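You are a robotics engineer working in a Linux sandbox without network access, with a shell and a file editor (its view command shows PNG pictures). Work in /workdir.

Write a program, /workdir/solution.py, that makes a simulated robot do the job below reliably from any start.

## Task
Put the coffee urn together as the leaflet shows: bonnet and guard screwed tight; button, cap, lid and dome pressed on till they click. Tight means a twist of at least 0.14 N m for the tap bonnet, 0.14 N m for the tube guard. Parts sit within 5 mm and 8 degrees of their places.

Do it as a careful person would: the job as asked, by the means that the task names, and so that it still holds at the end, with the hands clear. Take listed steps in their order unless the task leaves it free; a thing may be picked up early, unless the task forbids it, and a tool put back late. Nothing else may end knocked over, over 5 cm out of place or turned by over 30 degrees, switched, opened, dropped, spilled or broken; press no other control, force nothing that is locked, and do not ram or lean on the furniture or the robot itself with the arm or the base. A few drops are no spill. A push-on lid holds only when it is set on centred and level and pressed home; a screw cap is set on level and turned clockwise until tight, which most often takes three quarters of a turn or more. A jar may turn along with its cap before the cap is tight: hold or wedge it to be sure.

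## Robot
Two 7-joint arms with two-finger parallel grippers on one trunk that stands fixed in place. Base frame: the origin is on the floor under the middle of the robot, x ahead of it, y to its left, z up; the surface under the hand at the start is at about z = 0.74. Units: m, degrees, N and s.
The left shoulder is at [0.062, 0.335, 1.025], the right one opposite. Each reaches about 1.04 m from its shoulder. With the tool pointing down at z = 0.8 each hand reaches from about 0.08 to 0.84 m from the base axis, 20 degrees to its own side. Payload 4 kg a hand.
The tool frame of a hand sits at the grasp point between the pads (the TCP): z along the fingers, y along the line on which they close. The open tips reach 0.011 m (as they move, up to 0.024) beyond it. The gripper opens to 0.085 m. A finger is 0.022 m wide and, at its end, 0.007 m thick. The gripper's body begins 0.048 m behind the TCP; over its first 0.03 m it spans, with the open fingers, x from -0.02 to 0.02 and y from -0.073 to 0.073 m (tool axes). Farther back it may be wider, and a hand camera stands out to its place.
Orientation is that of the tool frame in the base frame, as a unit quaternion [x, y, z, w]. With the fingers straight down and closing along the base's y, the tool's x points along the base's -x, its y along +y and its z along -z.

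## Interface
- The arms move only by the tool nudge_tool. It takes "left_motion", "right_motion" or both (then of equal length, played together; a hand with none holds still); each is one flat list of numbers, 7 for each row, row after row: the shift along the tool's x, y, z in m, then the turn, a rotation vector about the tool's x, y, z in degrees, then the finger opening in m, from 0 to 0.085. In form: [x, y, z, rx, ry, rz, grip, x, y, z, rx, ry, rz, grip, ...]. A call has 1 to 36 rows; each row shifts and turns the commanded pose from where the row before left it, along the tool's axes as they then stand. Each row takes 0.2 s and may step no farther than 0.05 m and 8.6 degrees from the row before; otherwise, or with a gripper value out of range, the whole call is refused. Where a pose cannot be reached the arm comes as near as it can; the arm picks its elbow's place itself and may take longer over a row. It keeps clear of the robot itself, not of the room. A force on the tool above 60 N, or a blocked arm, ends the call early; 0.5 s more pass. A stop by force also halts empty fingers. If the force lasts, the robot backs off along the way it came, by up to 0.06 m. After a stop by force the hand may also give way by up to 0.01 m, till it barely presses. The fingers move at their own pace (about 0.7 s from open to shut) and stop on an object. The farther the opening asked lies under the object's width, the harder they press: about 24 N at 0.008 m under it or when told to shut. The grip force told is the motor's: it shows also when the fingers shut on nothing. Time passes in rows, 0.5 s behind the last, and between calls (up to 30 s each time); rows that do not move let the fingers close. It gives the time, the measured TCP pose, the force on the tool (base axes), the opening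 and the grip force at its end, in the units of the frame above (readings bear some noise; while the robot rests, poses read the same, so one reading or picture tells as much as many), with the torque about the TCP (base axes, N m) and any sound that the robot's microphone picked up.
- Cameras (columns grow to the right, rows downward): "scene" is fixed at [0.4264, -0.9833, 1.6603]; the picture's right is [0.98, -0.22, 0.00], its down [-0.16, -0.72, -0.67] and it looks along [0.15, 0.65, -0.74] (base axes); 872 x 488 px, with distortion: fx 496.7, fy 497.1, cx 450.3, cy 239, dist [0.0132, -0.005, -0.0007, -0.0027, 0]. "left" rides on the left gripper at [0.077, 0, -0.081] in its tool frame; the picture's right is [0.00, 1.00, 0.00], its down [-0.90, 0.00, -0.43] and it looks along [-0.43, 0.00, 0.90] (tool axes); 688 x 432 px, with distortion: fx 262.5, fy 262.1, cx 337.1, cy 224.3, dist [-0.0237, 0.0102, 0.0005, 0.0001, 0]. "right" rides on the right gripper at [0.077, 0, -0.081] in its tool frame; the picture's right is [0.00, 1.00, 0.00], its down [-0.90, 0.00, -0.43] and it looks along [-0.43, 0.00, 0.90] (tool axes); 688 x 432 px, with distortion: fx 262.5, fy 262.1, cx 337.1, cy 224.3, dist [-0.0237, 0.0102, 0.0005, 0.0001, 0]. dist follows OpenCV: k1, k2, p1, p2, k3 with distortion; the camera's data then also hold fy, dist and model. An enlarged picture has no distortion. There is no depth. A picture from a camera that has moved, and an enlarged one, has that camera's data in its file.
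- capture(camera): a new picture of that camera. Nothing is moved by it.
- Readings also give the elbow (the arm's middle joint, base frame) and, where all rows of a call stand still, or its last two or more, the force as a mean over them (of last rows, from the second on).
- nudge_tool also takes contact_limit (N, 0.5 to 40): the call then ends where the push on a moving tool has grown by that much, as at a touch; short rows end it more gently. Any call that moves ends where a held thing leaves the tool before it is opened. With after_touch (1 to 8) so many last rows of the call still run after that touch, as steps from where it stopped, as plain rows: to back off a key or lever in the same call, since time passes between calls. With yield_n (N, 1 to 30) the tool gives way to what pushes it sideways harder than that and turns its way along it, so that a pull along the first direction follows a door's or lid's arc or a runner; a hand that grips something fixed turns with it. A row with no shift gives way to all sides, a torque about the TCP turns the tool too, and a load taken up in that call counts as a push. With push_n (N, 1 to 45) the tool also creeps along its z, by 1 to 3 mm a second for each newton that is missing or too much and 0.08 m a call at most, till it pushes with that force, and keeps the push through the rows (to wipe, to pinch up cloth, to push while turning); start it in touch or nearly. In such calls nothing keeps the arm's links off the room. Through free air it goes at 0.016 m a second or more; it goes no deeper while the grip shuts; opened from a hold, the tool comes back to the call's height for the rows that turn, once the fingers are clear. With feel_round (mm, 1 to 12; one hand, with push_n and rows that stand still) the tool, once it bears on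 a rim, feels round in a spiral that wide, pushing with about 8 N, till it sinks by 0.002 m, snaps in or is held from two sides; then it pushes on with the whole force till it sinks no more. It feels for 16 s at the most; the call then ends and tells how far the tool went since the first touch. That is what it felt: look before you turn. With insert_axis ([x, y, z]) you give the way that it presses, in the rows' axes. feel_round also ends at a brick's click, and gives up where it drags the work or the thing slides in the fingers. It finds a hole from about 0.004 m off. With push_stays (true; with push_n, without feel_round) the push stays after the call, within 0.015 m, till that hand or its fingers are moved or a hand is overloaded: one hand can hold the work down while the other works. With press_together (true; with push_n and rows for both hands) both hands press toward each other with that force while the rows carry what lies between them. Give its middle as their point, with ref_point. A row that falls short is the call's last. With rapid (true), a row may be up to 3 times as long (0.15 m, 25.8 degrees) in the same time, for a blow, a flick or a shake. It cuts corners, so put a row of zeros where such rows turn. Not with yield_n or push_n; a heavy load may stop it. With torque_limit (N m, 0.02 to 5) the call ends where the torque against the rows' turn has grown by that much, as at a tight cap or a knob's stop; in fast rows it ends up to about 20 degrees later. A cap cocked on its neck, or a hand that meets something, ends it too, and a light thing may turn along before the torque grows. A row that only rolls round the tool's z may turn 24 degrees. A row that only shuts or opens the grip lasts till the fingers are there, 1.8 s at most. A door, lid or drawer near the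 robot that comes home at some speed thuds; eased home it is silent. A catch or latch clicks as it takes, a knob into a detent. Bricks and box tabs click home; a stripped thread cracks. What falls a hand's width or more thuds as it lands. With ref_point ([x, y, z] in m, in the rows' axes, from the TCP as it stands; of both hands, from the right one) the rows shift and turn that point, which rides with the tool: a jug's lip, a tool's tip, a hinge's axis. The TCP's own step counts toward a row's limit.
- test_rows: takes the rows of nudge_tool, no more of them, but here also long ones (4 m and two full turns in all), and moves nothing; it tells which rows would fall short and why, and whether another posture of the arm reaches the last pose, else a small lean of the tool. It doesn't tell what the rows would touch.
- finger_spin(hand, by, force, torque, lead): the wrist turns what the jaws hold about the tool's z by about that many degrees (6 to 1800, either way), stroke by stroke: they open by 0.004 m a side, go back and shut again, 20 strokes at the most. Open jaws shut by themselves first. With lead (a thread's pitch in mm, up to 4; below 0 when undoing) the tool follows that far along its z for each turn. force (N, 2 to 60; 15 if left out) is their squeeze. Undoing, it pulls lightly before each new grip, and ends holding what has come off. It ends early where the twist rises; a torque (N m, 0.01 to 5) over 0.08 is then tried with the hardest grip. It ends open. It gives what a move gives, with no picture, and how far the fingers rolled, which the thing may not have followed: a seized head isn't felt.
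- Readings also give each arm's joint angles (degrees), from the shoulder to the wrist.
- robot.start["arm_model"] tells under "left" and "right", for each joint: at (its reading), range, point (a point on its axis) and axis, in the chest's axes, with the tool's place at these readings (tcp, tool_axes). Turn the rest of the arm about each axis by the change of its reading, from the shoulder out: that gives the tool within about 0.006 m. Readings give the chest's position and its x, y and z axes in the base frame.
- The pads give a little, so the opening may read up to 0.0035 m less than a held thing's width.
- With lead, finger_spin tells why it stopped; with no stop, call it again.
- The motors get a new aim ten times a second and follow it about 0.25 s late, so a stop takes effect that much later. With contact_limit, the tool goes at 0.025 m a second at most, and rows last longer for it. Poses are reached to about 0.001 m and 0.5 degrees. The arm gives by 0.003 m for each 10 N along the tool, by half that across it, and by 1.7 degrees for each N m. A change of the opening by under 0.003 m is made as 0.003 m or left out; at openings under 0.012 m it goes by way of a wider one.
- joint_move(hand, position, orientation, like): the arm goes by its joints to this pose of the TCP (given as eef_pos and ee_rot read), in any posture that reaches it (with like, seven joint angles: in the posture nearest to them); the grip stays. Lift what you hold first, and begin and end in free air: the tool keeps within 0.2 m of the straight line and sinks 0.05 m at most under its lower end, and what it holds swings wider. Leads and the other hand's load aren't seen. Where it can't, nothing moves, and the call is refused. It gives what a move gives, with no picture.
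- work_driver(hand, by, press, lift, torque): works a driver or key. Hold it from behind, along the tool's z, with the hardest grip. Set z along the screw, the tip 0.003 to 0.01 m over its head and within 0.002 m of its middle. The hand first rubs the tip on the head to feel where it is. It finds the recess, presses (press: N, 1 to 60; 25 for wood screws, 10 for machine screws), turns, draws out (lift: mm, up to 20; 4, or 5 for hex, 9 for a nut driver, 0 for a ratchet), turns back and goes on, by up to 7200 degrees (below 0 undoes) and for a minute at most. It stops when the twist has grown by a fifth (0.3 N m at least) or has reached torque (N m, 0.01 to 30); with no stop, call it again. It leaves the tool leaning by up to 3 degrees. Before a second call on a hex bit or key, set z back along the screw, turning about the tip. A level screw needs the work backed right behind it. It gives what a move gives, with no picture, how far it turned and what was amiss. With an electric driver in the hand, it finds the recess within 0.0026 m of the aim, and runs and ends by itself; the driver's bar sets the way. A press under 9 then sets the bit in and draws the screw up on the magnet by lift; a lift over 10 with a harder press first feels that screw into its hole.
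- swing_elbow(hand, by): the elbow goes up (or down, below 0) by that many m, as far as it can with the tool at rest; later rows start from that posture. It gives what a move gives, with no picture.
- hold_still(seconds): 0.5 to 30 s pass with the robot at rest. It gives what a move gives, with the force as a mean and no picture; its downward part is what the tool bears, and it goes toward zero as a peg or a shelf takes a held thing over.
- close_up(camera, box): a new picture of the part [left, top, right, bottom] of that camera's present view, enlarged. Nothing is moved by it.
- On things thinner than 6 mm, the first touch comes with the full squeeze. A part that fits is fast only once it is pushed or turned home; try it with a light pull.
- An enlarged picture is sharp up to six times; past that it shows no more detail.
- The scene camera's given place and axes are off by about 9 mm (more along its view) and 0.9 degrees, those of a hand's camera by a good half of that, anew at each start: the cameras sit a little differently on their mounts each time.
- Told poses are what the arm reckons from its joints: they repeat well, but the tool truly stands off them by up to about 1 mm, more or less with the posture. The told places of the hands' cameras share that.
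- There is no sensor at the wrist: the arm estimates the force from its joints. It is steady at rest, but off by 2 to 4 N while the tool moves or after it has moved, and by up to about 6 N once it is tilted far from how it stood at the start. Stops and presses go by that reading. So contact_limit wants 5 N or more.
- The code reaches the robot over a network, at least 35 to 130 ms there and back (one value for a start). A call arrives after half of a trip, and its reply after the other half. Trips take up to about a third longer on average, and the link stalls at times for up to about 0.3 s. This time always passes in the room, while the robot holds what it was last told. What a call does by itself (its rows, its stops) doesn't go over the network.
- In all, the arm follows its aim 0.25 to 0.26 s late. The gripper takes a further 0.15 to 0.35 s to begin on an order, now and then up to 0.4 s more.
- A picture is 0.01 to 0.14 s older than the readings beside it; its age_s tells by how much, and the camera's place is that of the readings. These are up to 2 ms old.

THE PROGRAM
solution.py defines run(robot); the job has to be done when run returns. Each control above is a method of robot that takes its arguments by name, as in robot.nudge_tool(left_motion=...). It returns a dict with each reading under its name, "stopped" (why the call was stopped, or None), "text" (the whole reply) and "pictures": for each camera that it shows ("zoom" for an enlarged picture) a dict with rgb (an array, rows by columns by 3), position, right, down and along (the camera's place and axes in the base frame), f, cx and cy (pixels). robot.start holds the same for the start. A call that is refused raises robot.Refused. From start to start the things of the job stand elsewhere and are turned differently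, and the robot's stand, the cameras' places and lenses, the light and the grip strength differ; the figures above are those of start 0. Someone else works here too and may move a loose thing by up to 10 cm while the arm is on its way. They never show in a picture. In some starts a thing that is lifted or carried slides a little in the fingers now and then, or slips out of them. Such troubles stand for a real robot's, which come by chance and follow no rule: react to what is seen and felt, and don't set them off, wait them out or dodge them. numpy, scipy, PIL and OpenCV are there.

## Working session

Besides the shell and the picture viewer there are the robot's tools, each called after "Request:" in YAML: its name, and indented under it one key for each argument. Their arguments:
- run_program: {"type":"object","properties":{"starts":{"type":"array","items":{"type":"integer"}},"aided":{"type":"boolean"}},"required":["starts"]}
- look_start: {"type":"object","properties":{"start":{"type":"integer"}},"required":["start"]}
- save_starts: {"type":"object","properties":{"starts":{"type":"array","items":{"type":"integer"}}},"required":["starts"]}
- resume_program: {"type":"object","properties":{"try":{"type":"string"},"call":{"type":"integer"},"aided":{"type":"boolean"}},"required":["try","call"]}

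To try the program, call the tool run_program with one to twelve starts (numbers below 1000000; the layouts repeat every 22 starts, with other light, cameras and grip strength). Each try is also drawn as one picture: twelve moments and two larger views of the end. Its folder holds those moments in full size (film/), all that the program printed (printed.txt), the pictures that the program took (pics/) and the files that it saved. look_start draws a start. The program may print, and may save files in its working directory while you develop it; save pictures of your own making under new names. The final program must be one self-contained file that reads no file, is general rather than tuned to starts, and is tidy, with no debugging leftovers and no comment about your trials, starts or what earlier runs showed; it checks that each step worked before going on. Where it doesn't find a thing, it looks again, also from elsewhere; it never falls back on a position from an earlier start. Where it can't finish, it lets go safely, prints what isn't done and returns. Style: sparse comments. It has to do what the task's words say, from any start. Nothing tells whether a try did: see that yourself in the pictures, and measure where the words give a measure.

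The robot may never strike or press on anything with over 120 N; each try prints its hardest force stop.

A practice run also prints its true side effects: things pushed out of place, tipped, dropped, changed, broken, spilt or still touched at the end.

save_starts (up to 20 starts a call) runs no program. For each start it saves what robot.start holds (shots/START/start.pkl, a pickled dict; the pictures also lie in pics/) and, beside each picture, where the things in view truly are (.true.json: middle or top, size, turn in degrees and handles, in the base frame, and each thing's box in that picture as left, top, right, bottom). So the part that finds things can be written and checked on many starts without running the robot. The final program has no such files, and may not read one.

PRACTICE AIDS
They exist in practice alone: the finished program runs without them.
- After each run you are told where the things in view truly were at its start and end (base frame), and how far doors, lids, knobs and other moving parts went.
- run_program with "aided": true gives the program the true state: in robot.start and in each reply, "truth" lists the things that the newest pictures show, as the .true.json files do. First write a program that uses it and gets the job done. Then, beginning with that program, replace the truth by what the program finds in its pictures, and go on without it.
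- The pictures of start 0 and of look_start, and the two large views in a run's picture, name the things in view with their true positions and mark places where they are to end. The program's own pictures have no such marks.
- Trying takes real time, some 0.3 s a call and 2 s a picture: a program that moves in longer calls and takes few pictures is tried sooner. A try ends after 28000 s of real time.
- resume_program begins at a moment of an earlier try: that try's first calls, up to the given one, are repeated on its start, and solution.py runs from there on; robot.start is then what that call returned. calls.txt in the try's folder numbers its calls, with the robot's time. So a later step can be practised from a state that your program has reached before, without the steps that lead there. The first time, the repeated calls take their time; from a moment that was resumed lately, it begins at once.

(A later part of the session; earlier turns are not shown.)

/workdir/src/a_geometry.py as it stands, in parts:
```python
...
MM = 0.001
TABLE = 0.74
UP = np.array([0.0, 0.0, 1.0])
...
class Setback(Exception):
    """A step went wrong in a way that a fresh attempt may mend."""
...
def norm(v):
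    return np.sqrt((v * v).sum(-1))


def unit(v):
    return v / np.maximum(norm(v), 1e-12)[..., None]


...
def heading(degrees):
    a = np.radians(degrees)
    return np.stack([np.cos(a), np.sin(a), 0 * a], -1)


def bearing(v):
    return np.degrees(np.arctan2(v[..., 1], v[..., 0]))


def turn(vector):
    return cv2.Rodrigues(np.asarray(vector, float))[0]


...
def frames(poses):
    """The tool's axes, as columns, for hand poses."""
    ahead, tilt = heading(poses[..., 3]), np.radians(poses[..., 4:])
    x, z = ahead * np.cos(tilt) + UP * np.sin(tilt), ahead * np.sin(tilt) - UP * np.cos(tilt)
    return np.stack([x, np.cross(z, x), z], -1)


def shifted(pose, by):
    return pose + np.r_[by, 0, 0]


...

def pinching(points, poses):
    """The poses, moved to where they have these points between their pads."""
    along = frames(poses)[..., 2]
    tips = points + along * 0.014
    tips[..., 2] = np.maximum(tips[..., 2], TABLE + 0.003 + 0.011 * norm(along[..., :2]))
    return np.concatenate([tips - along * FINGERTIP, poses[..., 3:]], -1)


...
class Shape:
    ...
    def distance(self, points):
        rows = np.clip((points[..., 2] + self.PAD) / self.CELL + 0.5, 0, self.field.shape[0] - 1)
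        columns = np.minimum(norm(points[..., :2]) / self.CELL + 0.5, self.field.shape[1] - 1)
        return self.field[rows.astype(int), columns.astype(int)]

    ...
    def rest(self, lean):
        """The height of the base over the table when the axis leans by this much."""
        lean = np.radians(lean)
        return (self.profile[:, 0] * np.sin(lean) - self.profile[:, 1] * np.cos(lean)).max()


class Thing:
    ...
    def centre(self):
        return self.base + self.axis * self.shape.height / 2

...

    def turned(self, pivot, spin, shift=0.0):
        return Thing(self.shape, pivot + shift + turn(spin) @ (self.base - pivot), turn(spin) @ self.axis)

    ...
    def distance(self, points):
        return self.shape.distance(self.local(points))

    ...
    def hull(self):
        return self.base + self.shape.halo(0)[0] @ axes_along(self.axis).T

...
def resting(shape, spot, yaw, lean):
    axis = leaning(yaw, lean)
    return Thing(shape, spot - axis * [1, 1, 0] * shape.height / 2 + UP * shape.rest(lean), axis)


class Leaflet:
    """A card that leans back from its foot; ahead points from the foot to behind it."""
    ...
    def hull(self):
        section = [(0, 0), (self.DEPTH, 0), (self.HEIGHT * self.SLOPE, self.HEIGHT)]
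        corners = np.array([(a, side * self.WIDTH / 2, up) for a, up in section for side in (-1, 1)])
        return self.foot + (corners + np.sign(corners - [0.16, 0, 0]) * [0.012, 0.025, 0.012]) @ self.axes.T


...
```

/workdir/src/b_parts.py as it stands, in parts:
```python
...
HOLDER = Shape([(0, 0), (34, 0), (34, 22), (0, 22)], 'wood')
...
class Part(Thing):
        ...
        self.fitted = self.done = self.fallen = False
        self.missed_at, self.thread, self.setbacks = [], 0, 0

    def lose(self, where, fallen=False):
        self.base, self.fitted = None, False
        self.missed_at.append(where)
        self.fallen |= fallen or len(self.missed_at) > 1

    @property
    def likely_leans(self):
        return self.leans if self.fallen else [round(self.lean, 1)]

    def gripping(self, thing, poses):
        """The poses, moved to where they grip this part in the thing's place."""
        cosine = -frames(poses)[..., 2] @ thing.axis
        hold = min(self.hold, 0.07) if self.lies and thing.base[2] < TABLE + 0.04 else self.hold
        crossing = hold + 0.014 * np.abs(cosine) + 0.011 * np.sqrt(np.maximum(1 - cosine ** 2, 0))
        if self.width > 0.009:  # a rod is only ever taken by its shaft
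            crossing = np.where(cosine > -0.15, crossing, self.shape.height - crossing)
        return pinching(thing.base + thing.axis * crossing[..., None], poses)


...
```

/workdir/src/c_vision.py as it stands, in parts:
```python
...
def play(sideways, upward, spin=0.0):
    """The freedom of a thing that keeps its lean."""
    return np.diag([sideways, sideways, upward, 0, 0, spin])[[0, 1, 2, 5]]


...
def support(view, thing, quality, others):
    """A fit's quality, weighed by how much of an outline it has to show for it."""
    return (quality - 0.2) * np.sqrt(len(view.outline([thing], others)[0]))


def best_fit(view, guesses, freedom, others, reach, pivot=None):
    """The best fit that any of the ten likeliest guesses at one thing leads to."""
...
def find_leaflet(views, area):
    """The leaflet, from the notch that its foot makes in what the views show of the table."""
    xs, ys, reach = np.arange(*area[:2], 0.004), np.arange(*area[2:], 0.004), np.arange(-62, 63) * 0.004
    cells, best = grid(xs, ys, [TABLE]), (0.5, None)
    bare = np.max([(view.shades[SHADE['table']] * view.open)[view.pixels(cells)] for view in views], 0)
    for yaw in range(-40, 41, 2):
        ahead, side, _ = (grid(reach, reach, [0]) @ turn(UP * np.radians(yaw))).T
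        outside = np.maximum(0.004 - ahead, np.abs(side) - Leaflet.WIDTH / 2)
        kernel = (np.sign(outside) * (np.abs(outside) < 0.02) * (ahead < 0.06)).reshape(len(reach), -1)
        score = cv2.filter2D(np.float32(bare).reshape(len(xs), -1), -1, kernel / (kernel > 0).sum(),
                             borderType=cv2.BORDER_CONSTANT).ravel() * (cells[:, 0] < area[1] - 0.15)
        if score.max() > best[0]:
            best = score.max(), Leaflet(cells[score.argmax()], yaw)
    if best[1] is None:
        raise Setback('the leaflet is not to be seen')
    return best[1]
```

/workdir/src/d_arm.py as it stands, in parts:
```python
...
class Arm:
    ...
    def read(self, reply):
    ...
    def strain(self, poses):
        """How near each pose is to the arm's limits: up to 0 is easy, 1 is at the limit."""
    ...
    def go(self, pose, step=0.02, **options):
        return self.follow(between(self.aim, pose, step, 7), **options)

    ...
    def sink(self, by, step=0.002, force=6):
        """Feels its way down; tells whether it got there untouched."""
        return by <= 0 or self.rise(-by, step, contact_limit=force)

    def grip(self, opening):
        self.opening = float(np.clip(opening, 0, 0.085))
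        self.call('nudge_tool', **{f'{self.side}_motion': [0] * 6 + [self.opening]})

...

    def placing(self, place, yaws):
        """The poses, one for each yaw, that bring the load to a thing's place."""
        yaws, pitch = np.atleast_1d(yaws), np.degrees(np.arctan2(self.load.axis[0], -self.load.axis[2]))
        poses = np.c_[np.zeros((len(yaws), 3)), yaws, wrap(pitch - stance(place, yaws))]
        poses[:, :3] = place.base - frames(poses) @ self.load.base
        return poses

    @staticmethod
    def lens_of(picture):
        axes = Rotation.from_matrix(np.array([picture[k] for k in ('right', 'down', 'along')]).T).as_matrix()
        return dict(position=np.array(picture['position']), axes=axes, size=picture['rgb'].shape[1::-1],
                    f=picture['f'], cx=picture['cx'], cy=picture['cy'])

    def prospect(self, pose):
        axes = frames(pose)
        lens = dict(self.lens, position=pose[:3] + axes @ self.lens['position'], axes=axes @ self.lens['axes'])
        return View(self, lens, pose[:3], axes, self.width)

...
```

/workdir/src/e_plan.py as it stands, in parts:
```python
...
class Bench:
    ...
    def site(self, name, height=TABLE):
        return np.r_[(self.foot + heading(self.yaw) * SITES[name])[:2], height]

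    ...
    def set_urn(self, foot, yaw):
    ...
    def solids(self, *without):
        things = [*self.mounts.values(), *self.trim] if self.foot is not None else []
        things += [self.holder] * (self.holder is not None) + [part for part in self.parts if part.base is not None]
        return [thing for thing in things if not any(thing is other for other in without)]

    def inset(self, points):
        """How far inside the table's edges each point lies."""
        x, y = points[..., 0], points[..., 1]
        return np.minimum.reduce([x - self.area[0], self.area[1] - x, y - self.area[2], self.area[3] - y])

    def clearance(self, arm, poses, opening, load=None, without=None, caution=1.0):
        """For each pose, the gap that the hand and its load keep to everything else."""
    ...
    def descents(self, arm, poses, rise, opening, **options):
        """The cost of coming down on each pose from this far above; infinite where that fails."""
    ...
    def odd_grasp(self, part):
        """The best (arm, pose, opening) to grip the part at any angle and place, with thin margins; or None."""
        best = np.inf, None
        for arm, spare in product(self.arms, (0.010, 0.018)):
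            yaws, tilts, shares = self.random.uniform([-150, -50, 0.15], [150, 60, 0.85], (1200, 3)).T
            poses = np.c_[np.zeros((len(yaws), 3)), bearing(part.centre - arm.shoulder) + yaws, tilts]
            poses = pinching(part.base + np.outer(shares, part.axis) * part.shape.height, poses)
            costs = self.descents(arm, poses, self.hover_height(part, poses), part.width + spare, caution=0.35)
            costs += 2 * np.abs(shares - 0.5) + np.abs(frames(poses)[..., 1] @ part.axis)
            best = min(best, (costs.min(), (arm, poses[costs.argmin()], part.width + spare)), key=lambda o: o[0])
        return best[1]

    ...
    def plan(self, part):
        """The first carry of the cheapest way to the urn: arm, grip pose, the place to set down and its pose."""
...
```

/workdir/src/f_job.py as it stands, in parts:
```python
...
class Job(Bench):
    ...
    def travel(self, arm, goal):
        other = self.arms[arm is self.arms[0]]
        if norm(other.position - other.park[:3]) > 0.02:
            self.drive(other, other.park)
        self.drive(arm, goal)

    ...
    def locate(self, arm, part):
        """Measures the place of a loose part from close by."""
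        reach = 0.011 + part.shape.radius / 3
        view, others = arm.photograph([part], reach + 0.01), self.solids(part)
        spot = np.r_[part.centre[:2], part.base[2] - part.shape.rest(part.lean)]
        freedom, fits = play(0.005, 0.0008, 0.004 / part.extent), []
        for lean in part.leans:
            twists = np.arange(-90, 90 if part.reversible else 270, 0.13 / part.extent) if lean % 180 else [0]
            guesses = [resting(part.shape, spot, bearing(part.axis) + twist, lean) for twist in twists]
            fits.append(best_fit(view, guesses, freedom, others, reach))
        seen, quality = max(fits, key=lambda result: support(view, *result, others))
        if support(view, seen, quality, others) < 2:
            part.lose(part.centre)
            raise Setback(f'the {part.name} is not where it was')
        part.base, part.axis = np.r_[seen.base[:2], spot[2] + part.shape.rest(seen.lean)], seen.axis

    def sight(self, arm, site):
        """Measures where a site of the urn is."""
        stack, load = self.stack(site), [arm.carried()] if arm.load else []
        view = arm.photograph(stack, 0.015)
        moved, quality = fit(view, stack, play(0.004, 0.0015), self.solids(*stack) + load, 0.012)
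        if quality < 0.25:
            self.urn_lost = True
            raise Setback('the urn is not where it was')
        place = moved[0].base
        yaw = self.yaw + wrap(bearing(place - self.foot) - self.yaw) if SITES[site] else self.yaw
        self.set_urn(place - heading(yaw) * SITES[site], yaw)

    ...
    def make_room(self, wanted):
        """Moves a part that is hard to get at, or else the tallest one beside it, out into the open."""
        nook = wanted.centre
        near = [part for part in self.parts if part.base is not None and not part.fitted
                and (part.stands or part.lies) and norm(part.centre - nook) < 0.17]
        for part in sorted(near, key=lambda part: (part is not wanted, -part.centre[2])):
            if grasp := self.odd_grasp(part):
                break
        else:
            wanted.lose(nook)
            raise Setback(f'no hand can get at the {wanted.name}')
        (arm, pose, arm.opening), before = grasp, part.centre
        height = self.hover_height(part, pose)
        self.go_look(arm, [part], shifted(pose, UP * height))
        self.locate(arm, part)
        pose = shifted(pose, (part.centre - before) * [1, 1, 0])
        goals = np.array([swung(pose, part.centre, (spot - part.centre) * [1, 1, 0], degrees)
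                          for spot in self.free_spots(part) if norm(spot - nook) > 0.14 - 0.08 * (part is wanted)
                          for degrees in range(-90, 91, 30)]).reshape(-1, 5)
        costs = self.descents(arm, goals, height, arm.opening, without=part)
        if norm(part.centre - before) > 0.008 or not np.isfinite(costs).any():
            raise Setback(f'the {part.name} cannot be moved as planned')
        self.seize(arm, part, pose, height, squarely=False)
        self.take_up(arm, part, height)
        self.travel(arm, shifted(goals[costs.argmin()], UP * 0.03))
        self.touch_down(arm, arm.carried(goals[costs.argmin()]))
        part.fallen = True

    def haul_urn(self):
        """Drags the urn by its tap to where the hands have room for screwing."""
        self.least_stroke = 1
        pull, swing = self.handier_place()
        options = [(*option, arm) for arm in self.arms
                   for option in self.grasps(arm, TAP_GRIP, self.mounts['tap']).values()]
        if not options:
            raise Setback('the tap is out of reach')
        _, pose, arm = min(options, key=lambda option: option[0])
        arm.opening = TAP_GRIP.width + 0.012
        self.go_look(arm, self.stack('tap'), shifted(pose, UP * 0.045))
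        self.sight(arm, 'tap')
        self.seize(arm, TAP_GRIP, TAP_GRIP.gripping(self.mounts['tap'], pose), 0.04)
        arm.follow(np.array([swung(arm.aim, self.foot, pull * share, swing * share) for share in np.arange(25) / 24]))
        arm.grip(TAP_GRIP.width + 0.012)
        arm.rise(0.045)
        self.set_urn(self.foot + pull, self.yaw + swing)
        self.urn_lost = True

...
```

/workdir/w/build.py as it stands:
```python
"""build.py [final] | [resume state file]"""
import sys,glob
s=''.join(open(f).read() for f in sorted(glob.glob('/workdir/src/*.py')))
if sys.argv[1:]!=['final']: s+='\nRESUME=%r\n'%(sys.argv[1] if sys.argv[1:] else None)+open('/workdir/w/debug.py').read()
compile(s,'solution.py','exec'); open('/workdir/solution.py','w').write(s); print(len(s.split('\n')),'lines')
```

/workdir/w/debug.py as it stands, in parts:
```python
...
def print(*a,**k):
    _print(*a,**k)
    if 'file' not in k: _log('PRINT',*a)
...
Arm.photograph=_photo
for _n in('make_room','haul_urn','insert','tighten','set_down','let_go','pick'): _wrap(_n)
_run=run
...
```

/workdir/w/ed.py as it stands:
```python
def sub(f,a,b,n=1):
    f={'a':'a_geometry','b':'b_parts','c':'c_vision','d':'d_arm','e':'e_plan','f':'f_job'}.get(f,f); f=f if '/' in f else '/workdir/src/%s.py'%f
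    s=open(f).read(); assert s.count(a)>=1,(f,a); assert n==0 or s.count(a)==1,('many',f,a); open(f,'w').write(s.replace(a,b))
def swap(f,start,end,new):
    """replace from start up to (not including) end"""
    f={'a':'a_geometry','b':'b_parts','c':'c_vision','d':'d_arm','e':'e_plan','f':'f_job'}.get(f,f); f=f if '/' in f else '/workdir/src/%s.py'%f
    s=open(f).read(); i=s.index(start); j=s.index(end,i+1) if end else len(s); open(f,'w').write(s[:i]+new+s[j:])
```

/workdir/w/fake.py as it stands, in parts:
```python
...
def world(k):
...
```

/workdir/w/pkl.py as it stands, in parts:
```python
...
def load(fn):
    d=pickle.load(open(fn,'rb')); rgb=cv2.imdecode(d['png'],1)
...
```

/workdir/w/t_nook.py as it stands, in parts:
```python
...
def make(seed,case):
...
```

```bash
cd /workdir; cp -r src w/src_v2; cat w/t_nook.py; python3 - <<'E'
exec(open('/workdir/w/ed.py').read())
sub('c',"""        kernel = (np.sign(outside) * (np.abs(outside) < 0.02) * (ahead < 0.06)).reshape(len(reach), -1)
        score = cv2.filter2D(np.float32(bare).reshape(len(xs), -1), -1, kernel / (kernel > 0).sum(),
""","""        ends = np.where((np.abs(side) > 0.19) & (ahead > 0.004) & (ahead < 0.03), 4, 1)
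        kernel = (np.sign(outside) * (np.abs(outside) < 0.02) * (ahead < 0.06) * ends).reshape(len(reach), -1)
        score = cv2.filter2D(np.float32(bare).reshape(len(xs), -1), -1, kernel / kernel[kernel > 0].sum(),
""")
# support level
sub('a','''def pinching(points, poses):
    """The poses, moved to where they have these points between their pads."""
    along = frames(poses)[..., 2]
    tips = points + along * 0.014
    tips[..., 2] = np.maximum(tips[..., 2], TABLE + 0.003 + 0.011 * norm(along[..., :2]))
''','''def pinching(points, poses, floor):
    """The poses, moved to where they have these points between their pads, but stay above the floor."""
    along = frames(poses)[..., 2]
    tips = points + along * 0.014
    tips[..., 2] = np.maximum(tips[..., 2], floor + 0.003 + 0.011 * norm(along[..., :2]))
''')
sub('a','''    def turned(self, pivot, spin, shift=0.0):
''','''    @property
    def floor(self):
        return self.base[2] - self.shape.rest(self.lean)

    def turned(self, pivot, spin, shift=0.0):
''')
sub('b',"return pinching(thing.base + thing.axis * crossing[..., None], poses)","return pinching(thing.base + thing.axis * crossing[..., None], poses, thing.floor)")
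sub('e',"poses = pinching(part.base + np.outer(shares, part.axis) * part.shape.height, poses)","poses = pinching(part.base + np.outer(shares, part.axis) * part.shape.height, poses, part.floor)")
swap('f',"        spot = np.r_[part.centre[:2], part.base[2] - part.shape.rest(part.lean)]","    def sight(",'''        freedom, floors, fits = play(0.005, 0.0008, 0.004 / part.extent), [part.floor], []
        if part.fallen and self.holder and norm((part.centre - self.holder.base)[:2]) < 0.05:
            floors = [part.floor, TABLE + HOLDER.height]
        for floor, lean in product(floors, part.leans):
            twists = np.arange(-90, 90 if part.reversible else 270, 0.13 / part.extent) if lean % 180 else [0]
            spot = np.r_[part.centre[:2], floor]
            guesses = [resting(part.shape, spot, bearing(part.axis) + twist, lean) for twist in twists]
            fits.append((*best_fit(view, guesses, freedom, others, reach), floor))
        seen, quality, floor = max(fits, key=lambda result: support(view, *result[:2], others))
        if support(view, seen, quality, others) < 2:
            part.lose(part.centre)
            raise Setback(f'the {part.name} is not where it was')
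        part.base, part.axis = np.r_[seen.base[:2], floor + part.shape.rest(seen.lean)], seen.axis

''')
E
grep -n "pinching\|\.rest(" src/*.py
```

```text
import sys; sys.path.insert(0,'/workdir/w')
from fake import *
def make(seed,case):
    rng=np.random.default_rng([seed,case]); names=[p.name for p in parts_list()]
    k=int(rng.integers(20)); name=names[rng.integers(len(names))]; j=world(k)
    if j.leeway()<60: pull,swing=j.handier_place(); j.set_urn(j.foot+pull,j.yaw+swing)
    for p in j.parts:
        if p.name.startswith(name): break
        p.base,p.axis,p.fitted=j.site(p.site,p.seat),UP,True
    lean=p.leans[rng.integers(len(p.leans))] if p.stands else p.leans[1]; home=p.base[:2].copy()
    while True:
        c=np.r_[home+(j.site(p.site)[:2]-home)*rng.uniform(0,0.8)+rng.normal(0,0.07,2),TABLE]; r=resting(p.shape,c,rng.uniform(0,360),lean); h=r.hull()
        if j.inset(h).min()>0 and all(t.distance(h).min()>0.002 and t.distance(r.centre[None])[0]>0.002 and r.distance(t.hull()).min()>0.001 for t in j.solids(p)) and j.leaflet.distance(h).min()>0: break
    p.base,p.axis=r.base,r.axis; return j,p
if __name__=='__main__':
  for seed,case in [(1,42),(1,52),(1,53),(1,63),(1,76),(2,36),(2,80),(2,149)]:
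    j,p=make(seed,case); rel=(p.centre-j.foot)@turn(UP*np.radians(j.yaw))
    s='%s foot %s yaw %.0f rel %s leaf %.0f'%(p.name,np.round(j.foot[:2]*1000),j.yaw,np.round(rel[:2]*1000),j.leaflet.distance(p.centre)*1000)
    for arm in j.arms:
        n=6000; yaws,tilts,shares=j.random.uniform([-180,-75,0.15],[180,75,0.85],(n,3)).T
        poses=np.c_[np.zeros((n,3)),bearing(p.centre-arm.shoulder)+yaws,tilts]; poses=pinching(p.base+np.outer(shares,p.axis)*p.shape.height,poses)
        st=arm.strain(poses); ok=st<1; g=np.zeros(n); g[ok]=j.clearance(arm,poses[ok],p.width+0.01,caution=0.35); a=g>1.2*MM
        v=a.copy(); z=a.copy(); h=j.hover_height(p,poses)
        for sh in(0.3,0.65,1):
            v[v]=j.clearance(arm,(poses+h[:,None]*[0,0,sh,0,0])[v],p.width+0.01,caution=0.35)>1.2*MM
            back=np.c_[-frames(poses)[...,2]*0.05*sh,np.zeros((n,2))]; z[z]=j.clearance(arm,(poses+back)[z],p.width+0.01,caution=0.35)>1.2*MM
        t=(tilts>-52)&(tilts<64)
        s+='\n    %s reach %d free %d(%d) vertical %d(%d) axial %d(%d)'%(arm.side,ok.sum(),a.sum(),(a&t).sum(),v.sum(),(v&t).sum(),z.sum(),(z&t).sum())
    print(s)
src/a_geometry.py:84:def pinching(points, poses, floor):
src/a_geometry.py:205:        return self.base[2] - self.shape.rest(self.lean)
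src/a_geometry.py:238:    return Thing(shape, spot - axis * [1, 1, 0] * shape.height / 2 + UP * shape.rest(lean), axis)
src/b_parts.py:52:        return pinching(thing.base + thing.axis * crossing[..., None], poses, thing.floor)
src/c_vision.py:308:        centres = cells + UP * (shape.rest(lean) + anchor * np.cos(np.radians(lean)))
src/e_plan.py:137:            poses = pinching(part.base + np.outer(shares, part.axis) * part.shape.height, poses, part.floor)
src/f_job.py:145:        part.base, part.axis = np.r_[seen.base[:2], floor + part.shape.rest(seen.lean)], seen.axis
```

```bash
cd /workdir; python3 - <<'E'
exec(open('/workdir/w/ed.py').read())
sub('e','''    @staticmethod
    def hover_height(thing, poses):
''','''    def shove(self, part):
        """The best (arm, first pose, last pose) for shut fingers to push the part into the open; or None."""
        best = np.inf, None
        for arm in self.arms:
            ranges = [-150, -50, 0, 0.015], [150, 60, 360, part.extent + 0.03]
            yaws, tilts, ways, run_ups = self.random.uniform(*ranges, (3000, 4)).T
            poses, ways = np.c_[np.zeros((len(yaws), 3)), bearing(part.centre - arm.shoulder) + yaws, tilts], heading(ways)
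            poses = pinching(part.centre * [1, 1, 0] - ways * run_ups[:, None] - frames(poses)[..., 2] * 0.014, poses, TABLE)
            rise = self.hover_height(part, poses)
            costs = self.descents(arm, poses, rise, 0, caution=0.35)
            for reach in (0.0, 0.02, 0.04):
                ok, ends = np.isfinite(costs), poses + np.c_[ways * (run_ups[:, None] + reach), 0 * ways[:, :2]]
                pushed = part.hull() + ways[ok, None] * (reach + 0.015)
                room = np.min([thing.distance(pushed) for thing in (*self.solids(part), self.leaflet)], (0, 2))
                room = np.minimum(room, self.inset(pushed).min(1) - 0.03)
                costs[ok] += self.descents(arm, ends[ok], rise[ok], 0, without=part, caution=0.35) / 3
                costs[ok] += np.where(room > 0, -100 * room, np.inf)
            index = costs.argmin()
            best = min(best, (costs[index], (arm, poses[index], ends[index])), key=lambda option: option[0])
        return best[1]

    @staticmethod
    def hover_height(thing, poses):
''')
sub('f','''        else:
            wanted.lose(nook)
            raise Setback(f'no hand can get at the {wanted.name}')
''','''        else:
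            return self.rake(wanted)
''')
sub('f','''    def haul_urn(self):
''','''    def rake(self, part):
        """Pushes a part that no grip reaches out of its nook."""
        shove = self.shove(part)
        if shove is None:
            part.lose(part.centre)
            raise Setback(f'no hand can get at the {part.name}')
        arm, start, end = shove
        height, before = self.hover_height(part, start), part.centre
        arm.grip(0)
        self.travel(arm, shifted(start, UP * height))
        if arm.sink(height, 0.005):
            arm.go(end, 0.005, contact_limit=8)
            arm.go(arm.aim + (start - end) * 0.1)
        arm.rise(start[2] + height - arm.position[2])
        part.missed_at = []
        part.lose(before + unit(end - start)[:3] * 0.05, fallen=True)

    def haul_urn(self):
''')
E
cat > w/t_rake2.py <<'E'
from t_nook import *
cases=[make(*c) for c in [(1,42),(1,52),(1,53),(1,63),(1,76),(2,36),(2,80),(2,149)]]
j=world(14); p=j.parts[7]
for q in j.parts[:7]: q.base,q.axis,q.fitted=j.site(q.site,q.seat),UP,True
j.set_urn(np.array([0.585,-0.281]),88.); d=pickle.load(open(sorted(glob.glob('/workdir/runs/039_start102/state_*.pkl'))[0],'rb')); j.leaflet=Leaflet(*d['leaflet'])
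r=resting(p.shape,np.array([0.667,-0.32,TABLE]),-32,90); p.base,p.axis=r.base,r.axis; cases.append((j,p))
for j,p in cases:
    s='%s rel %s'%(p.name,np.round(((p.centre-j.foot)@turn(UP*np.radians(j.yaw)))[:2]*1000))
    for k in range(4):
        t0=time.time(); r=j.shove(p)
        if r is None: s+=' none'; continue
        arm,a,b=r; way=unit(b-a)[:3]; s+=' [%s y%.0f t%.0f way %.0f t%.1f]'%(arm.side[0],a[3],a[4],bearing(way),time.time()-t0)
        p.base=p.base+way*0.05
        try: j.plan(p); s+=' PLAN'; break
        except Cramped:
            if j.odd_grasp(p): s+=' ODD'; break
    print(s,flush=True)
E
cd w; python3 t_rake2.py
```

```text
dome rel [100.   9.] none none none none
stem rel [-29.  91.] [l y-4 t51 way -62 t1.1] none [r y-113 t-26 way 123 t0.9] [r y-121 t-42 way -48 t1.2]
button rel [225. -78.] none none none none
spreader rel [142. -61.] [l y-83 t53 way -35 t2.0] PLAN
spreader rel [156. -36.] none none none none
plunger rel [152. -22.] [r y-58 t43 way 24 t2.3] PLAN
button rel [ 97. -42.] none none none none
dome rel [91. 22.] none none none none
sleeve rel [-36. -83.] none [r y-75 t-37 way 52 t1.1] none none
```

```bash
cd /workdir/w; cat > t_rake3.py <<'E'
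exec(open('t_rake2.py').read().split('for j,p in cases')[0])
for j,part in cases:
    print(part.name,'foot',j.foot[:2],'yaw',j.yaw,'rel',np.round(((part.centre-j.foot)@turn(UP*np.radians(j.yaw)))[:2]*1000),'abs',np.round((part.centre-j.foot)[:2]*1000),'lean',part.lean,'leaf',j.leaflet.distance(part.centre))
    for arm in j.arms:
        n=10000
        yaws,tilts,ways,run=j.random.uniform([-150,-50,0,0.015],[150,60,360,part.extent+0.03],(n,4)).T
        poses,ways=np.c_[np.zeros((n,3)),bearing(part.centre-arm.shoulder)+yaws,tilts],heading(ways)
        poses=pinching(part.centre*[1,1,0]-ways*run[:,None]-frames(poses)[...,2]*0.014,poses,TABLE); rise=j.hover_height(part,poses)
        ok=arm.strain(poses)<1; s='   %s reach %d'%(arm.side,ok.sum())
        ok[ok]=j.clearance(arm,poses[ok],0,caution=0.35)>1.2*MM; s+=' free %d'%ok.sum()
        ok[ok]=np.isfinite(j.descents(arm,poses[ok],rise[ok],0,caution=0.35)); s+=' desc %d'%ok.sum()
        for reach in(-0.01,0,0.01,0.02,0.04):
            ends=poses+np.c_[ways*(run[:,None]+reach),0*ways[:,:2]]
            ok[ok]=j.clearance(arm,ends[ok],0,without=part,caution=0.35)>1.2*MM; s+=' r%d:%d'%(reach*1000,ok.sum())
            pushed=part.hull()+ways[ok,None]*(reach+0.015)
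            if ok.any(): s+='(%d)'%(np.min([t.distance(pushed) for t in(*j.solids(part),j.leaflet)],(0,2))>0).sum()
        print(s,flush=True)
E
python3 t_rake3.py
```

```text
dome foot [ 0.676 -0.226] yaw -260.0 rel [100.   9.] abs [-26.  97.] lean 52.99999999999999 leaf 0.1888676009596905
   left reach 2960 free 139 desc 125 r-10:53(53) r0:35(19) r10:17(5) r20:2(2) r40:0
   right reach 6907 free 101 desc 78 r-10:22(22) r0:9(5) r10:3(0) r20:0 r40:0
stem foot [ 0.587 -0.286] yaw 88.0 rel [-29.  91.] abs [-92. -26.] lean 97.6 leaf 0.32210462177071797
   left reach 2262 free 418 desc 337 r-10:123(123) r0:106(105) r10:61(34) r20:24(7) r40:17(5)
   right reach 6428 free 584 desc 463 r-10:134(134) r0:116(114) r10:36(11) r20:13(3) r40:10(2)
button foot [ 0.655 -0.175] yaw -6.0 rel [225. -78.] abs [ 216. -101.] lean 0.0 leaf 0.013548401865437681
   left reach 0 free 0 desc 0 r-10:0 r0:0 r10:0 r20:0 r40:0
   right reach 1483 free 245 desc 234 r-10:69(20) r0:0 r10:0 r20:0 r40:0
spreader foot [ 0.676 -0.226] yaw -260.0 rel [142. -61.] abs [ 36. 150.] lean 0.0 leaf 0.21403814593676077
   left reach 2518 free 273 desc 230 r-10:66(66) r0:52(52) r10:36(23) r20:29(12) r40:27(9)
   right reach 4787 free 162 desc 119 r-10:0 r0:0 r10:0 r20:0 r40:0
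spreader foot [ 0.676 -0.226] yaw -260.0 rel [156. -36.] abs [  8. 160.] lean 0.0 leaf 0.2235227812814076
   left reach 3360 free 419 desc 390 r-10:96(96) r0:67(67) r10:44(37) r20:34(21) r40:27(12)
   right reach 5446 free 264 desc 240 r-10:0 r0:0 r10:0 r20:0 r40:0
plunger foot [ 0.647 -0.084] yaw -171.0 rel [152. -22.] abs [-154.   -2.] lean 0.0 leaf 0.3301610951258308
   left reach 7100 free 980 desc 747 r-10:362(362) r0:259(259) r10:185(130) r20:119(83) r40:32(32)
   right reach 7457 free 1364 desc 1128 r-10:733(733) r0:578(578) r10:429(336) r20:315(257) r40:145(145)
button foot [ 0.676 -0.226] yaw -260.0 rel [ 97. -42.] abs [ 25. 103.] lean 180.0 leaf 0.16691123885585132
   left reach 1973 free 13 desc 7 r-10:0 r0:0 r10:0 r20:0 r40:0
   right reach 5815 free 3 desc 2 r-10:0 r0:0 r10:0 r20:0 r40:0
dome foot [ 0.56  -0.145] yaw -6.0 rel [91. 22.] abs [93. 12.] lean 90.0 leaf 0.18644559140067557
   left reach 2815 free 138 desc 114 r-10:58(34) r0:34(21) r10:9(8) r20:5(5) r40:3(3)
   right reach 6885 free 59 desc 30 r-10:0 r0:0 r10:0 r20:0 r40:0
sleeve foot [ 0.585 -0.281] yaw 88.0 rel [-36. -83.] abs [ 82. -39.] lean 90.0 leaf 0.09190481732992392
   left reach 460 free 0 desc 0 r-10:0 r0:0 r10:0 r20:0 r40:0
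   right reach 7177 free 287 desc 266 r-10:152(80) r0:104(30) r10:24(22) r20:15(14) r40:7(7)
```

```bash
cd /workdir; python3 - <<'E'
exec(open('/workdir/w/ed.py').read())
swap('e','    def shove(self, part):','    @staticmethod\n    def hover_height','''    def shove(self, part):
        """The best (arm, first pose, last pose) for shut fingers to push the part into the open; or None."""
        best, ranges = (np.inf, None), ([-150, -50, 0, 0.015], [150, 60, 360, part.extent + 0.03])
        for arm in self.arms:
            yaws, tilts, ways, run_ups = self.random.uniform(*ranges, (10000, 4)).T
            poses = np.c_[np.zeros((len(yaws), 3)), bearing(part.centre - arm.shoulder) + yaws, tilts]
            ways = np.c_[heading(ways), 0 * poses[:, :2]]
            poses = pinching(part.centre * [1, 1, 0] - frames(poses)[..., 2] * 0.014, poses, TABLE)
            starts, rise = poses - ways * run_ups[:, None], self.hover_height(part, poses)
            ok = np.isfinite(self.descents(arm, starts, rise, 0, caution=0.35))
            for reach in np.arange(-0.005, 0.04, 0.01):
                ends, pushed = (poses + ways * reach)[ok], part.hull() + ways[ok, None, :3] * (reach + 0.015)
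                room = np.min([thing.distance(pushed) for thing in (*self.solids(part), self.leaflet)], (0, 2))
                room = np.minimum(room, self.inset(pushed).min(1) - 0.03)
                costs = self.descents(arm, ends, rise[ok], 0, without=part, caution=0.35) - 300 * (room + reach)
                costs[room < MM] = np.inf
                if costs.min(initial=np.inf) < best[0]:
                    best = costs.min(), (arm, starts[ok][costs.argmin()], ends[costs.argmin()])
                ok[ok] = np.isfinite(costs)
        return best[1]

''')
E
cd w; sed -i 's/p.base=p.base+way\*0.05/p.base=p.base+way*((b[:3]+frames(b)[:,2]*FINGERTIP-p.centre)@way+0.016)/' t_rake2.py;  python3 t_rake2.py
```

```text
dome rel [100.   9.] [l y-0 t56 way 44 t17.0] none none none
stem rel [-29.  91.] [r y-99 t-44 way 139 t5.1] ODD
button rel [225. -78.] none none [r y22 t24 way -1 t0.9] none
spreader rel [142. -61.] [l y-90 t49 way -25 t8.4] PLAN
spreader rel [156. -36.] [l y-99 t51 way -20 t8.3] PLAN
plunger rel [152. -22.] [r y113 t-46 way 41 t13.4] PLAN
button rel [ 97. -42.] none none none none
dome rel [91. 22.] [l y-100 t56 way -69 t11.4] [r y93 t52 way 57 t9.1] [l y-102 t50 way -76 t11.0] ODD
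sleeve rel [-36. -83.] [r y90 t54 way 50 t4.3] [r y92 t57 way 56 t3.7] ODD
```

```bash
cd /workdir; python3 - <<'E'
exec(open('/workdir/w/ed.py').read())
sub('e','''        for arm in self.arms:
            yaws, tilts, ways, run_ups = self.random.uniform(*ranges, (10000, 4)).T''','''        for arm in self.arms * 5:
            yaws, tilts, ways, run_ups = self.random.uniform(*ranges, (2000, 4)).T''')
sub('f','''        height, before = self.hover_height(part, start), part.centre
        arm.grip(0)
''','''        height = self.hover_height(part, start)
        arm.grip(0)
''')
sub('f','''        part.lose(before + unit(end - start)[:3] * 0.05, fallen=True)
''','''        part.lose(part.centre + unit(end - start)[:3] * 0.03, fallen=True)
''')
sub('/workdir/w/debug.py',"for _n in('make_room',","for _n in('make_room','rake',")
E
python3 w/build.py /workdir/runs/039_start102/state_410.pkl; sed -n 420,426p runs/039_start102/calls.txt | cut -c1-150
```

```text
1882 lines
420 713.8 s nudge_tool
421 715.0 s nudge_tool
422 716.1 s nudge_tool
423 717.5 s nudge_tool
424 719.1 s nudge_tool
425 720.7 s nudge_tool
426 720.8 s close_up
```

Request:
resume_program:
  try: "039_start102"
  call: 423
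  aided: true

```text
start 102: the program ran to its end; ended at 1221 s after 292 calls; force stops 0; side effects: none; picture: runs/040_start102/film.png
truly, at the start (base frame, m): urn body middle [0.589, -0.233, 0.842], turned 178.0 degrees; tap plunger middle [0.602, -0.416, 0.765], turned -31.0 degrees; sight tube middle [0.51, -0.411, 0.787], turned -78.0 degrees; pump stem middle [0.37, -0.376, 0.804], turned -133.0 degrees; spacer sleeve middle [0.618, -0.53, 0.75], turned -44.0 degrees; coffee basket middle [0.795, -0.042, 0.76], turned 98.0 degrees; spreader plate middle [0.831, 0.195, 0.749], turned -57.0 degrees; tap bonnet middle [0.677, -0.408, 0.747], turned -74.0 degrees; tap button middle [0.383, -0.232, 0.749], turned -16.0 degrees; tube guard middle [0.596, -0.604, 0.752], turned 91.0 degrees; guard cap middle [0.507, -0.551, 0.747], turned -113.0 degrees; urn lid middle [0.492, 0.179, 0.76], turned -105.0 degrees; lid dome middle [0.482, 0.015, 0.754], turned 110.0 degrees; tube holder middle [0.51, -0.411, 0.751], turned -78.0 degrees
truly, at the end (base frame, m): urn body middle [0.587, -0.228, 0.842], turned 178.0 degrees; pump stem middle [0.585, -0.281, 0.872], turned -119.0 degrees; spacer sleeve middle [0.383, 0.081, 0.749], turned -104.0 degrees; coffee basket middle [0.795, -0.042, 0.76], turned 98.0 degrees; spreader plate middle [0.831, 0.195, 0.749], turned -57.0 degrees; tap bonnet middle [0.592, -0.11, 0.843], turned 25.0 degrees; tap button middle [0.592, -0.109, 0.867], turned -26.0 degrees; tube guard middle [0.59, -0.17, 0.88], turned -7.0 degrees; guard cap middle [0.59, -0.17, 0.924], turned -34.0 degrees; urn lid middle [0.492, 0.179, 0.76], turned -105.0 degrees; lid dome middle [0.482, 0.015, 0.754], turned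 110.0 degrees; tube holder middle [0.51, -0.411, 0.751], turned -78.0 degrees
Trying again: the sleeve is not where it was.
Trying again: the sleeve is not where it was.
Trying again: the sleeve slipped out of the fingers.
Trying again: the sleeve slipped out of the fingers.
Trying again: the fingers missed the sleeve.
Trying again: the fingers missed the sleeve.
Trying again: the sleeve slipped out of the fingers.
Trying again: the fingers missed the sleeve.
Trying again: the sleeve slipped out of the fingers.
Trying again: the fingers missed the sleeve.
Trying again: the fingers missed the sleeve.
Trying again: the fingers missed the sleeve.
Stopping: the sleeve could not be fitted.
Not done: sleeve, basket, spreader, lid, dome.
calls 292, robot time 1221, cpu 78, mem 350 MB
```

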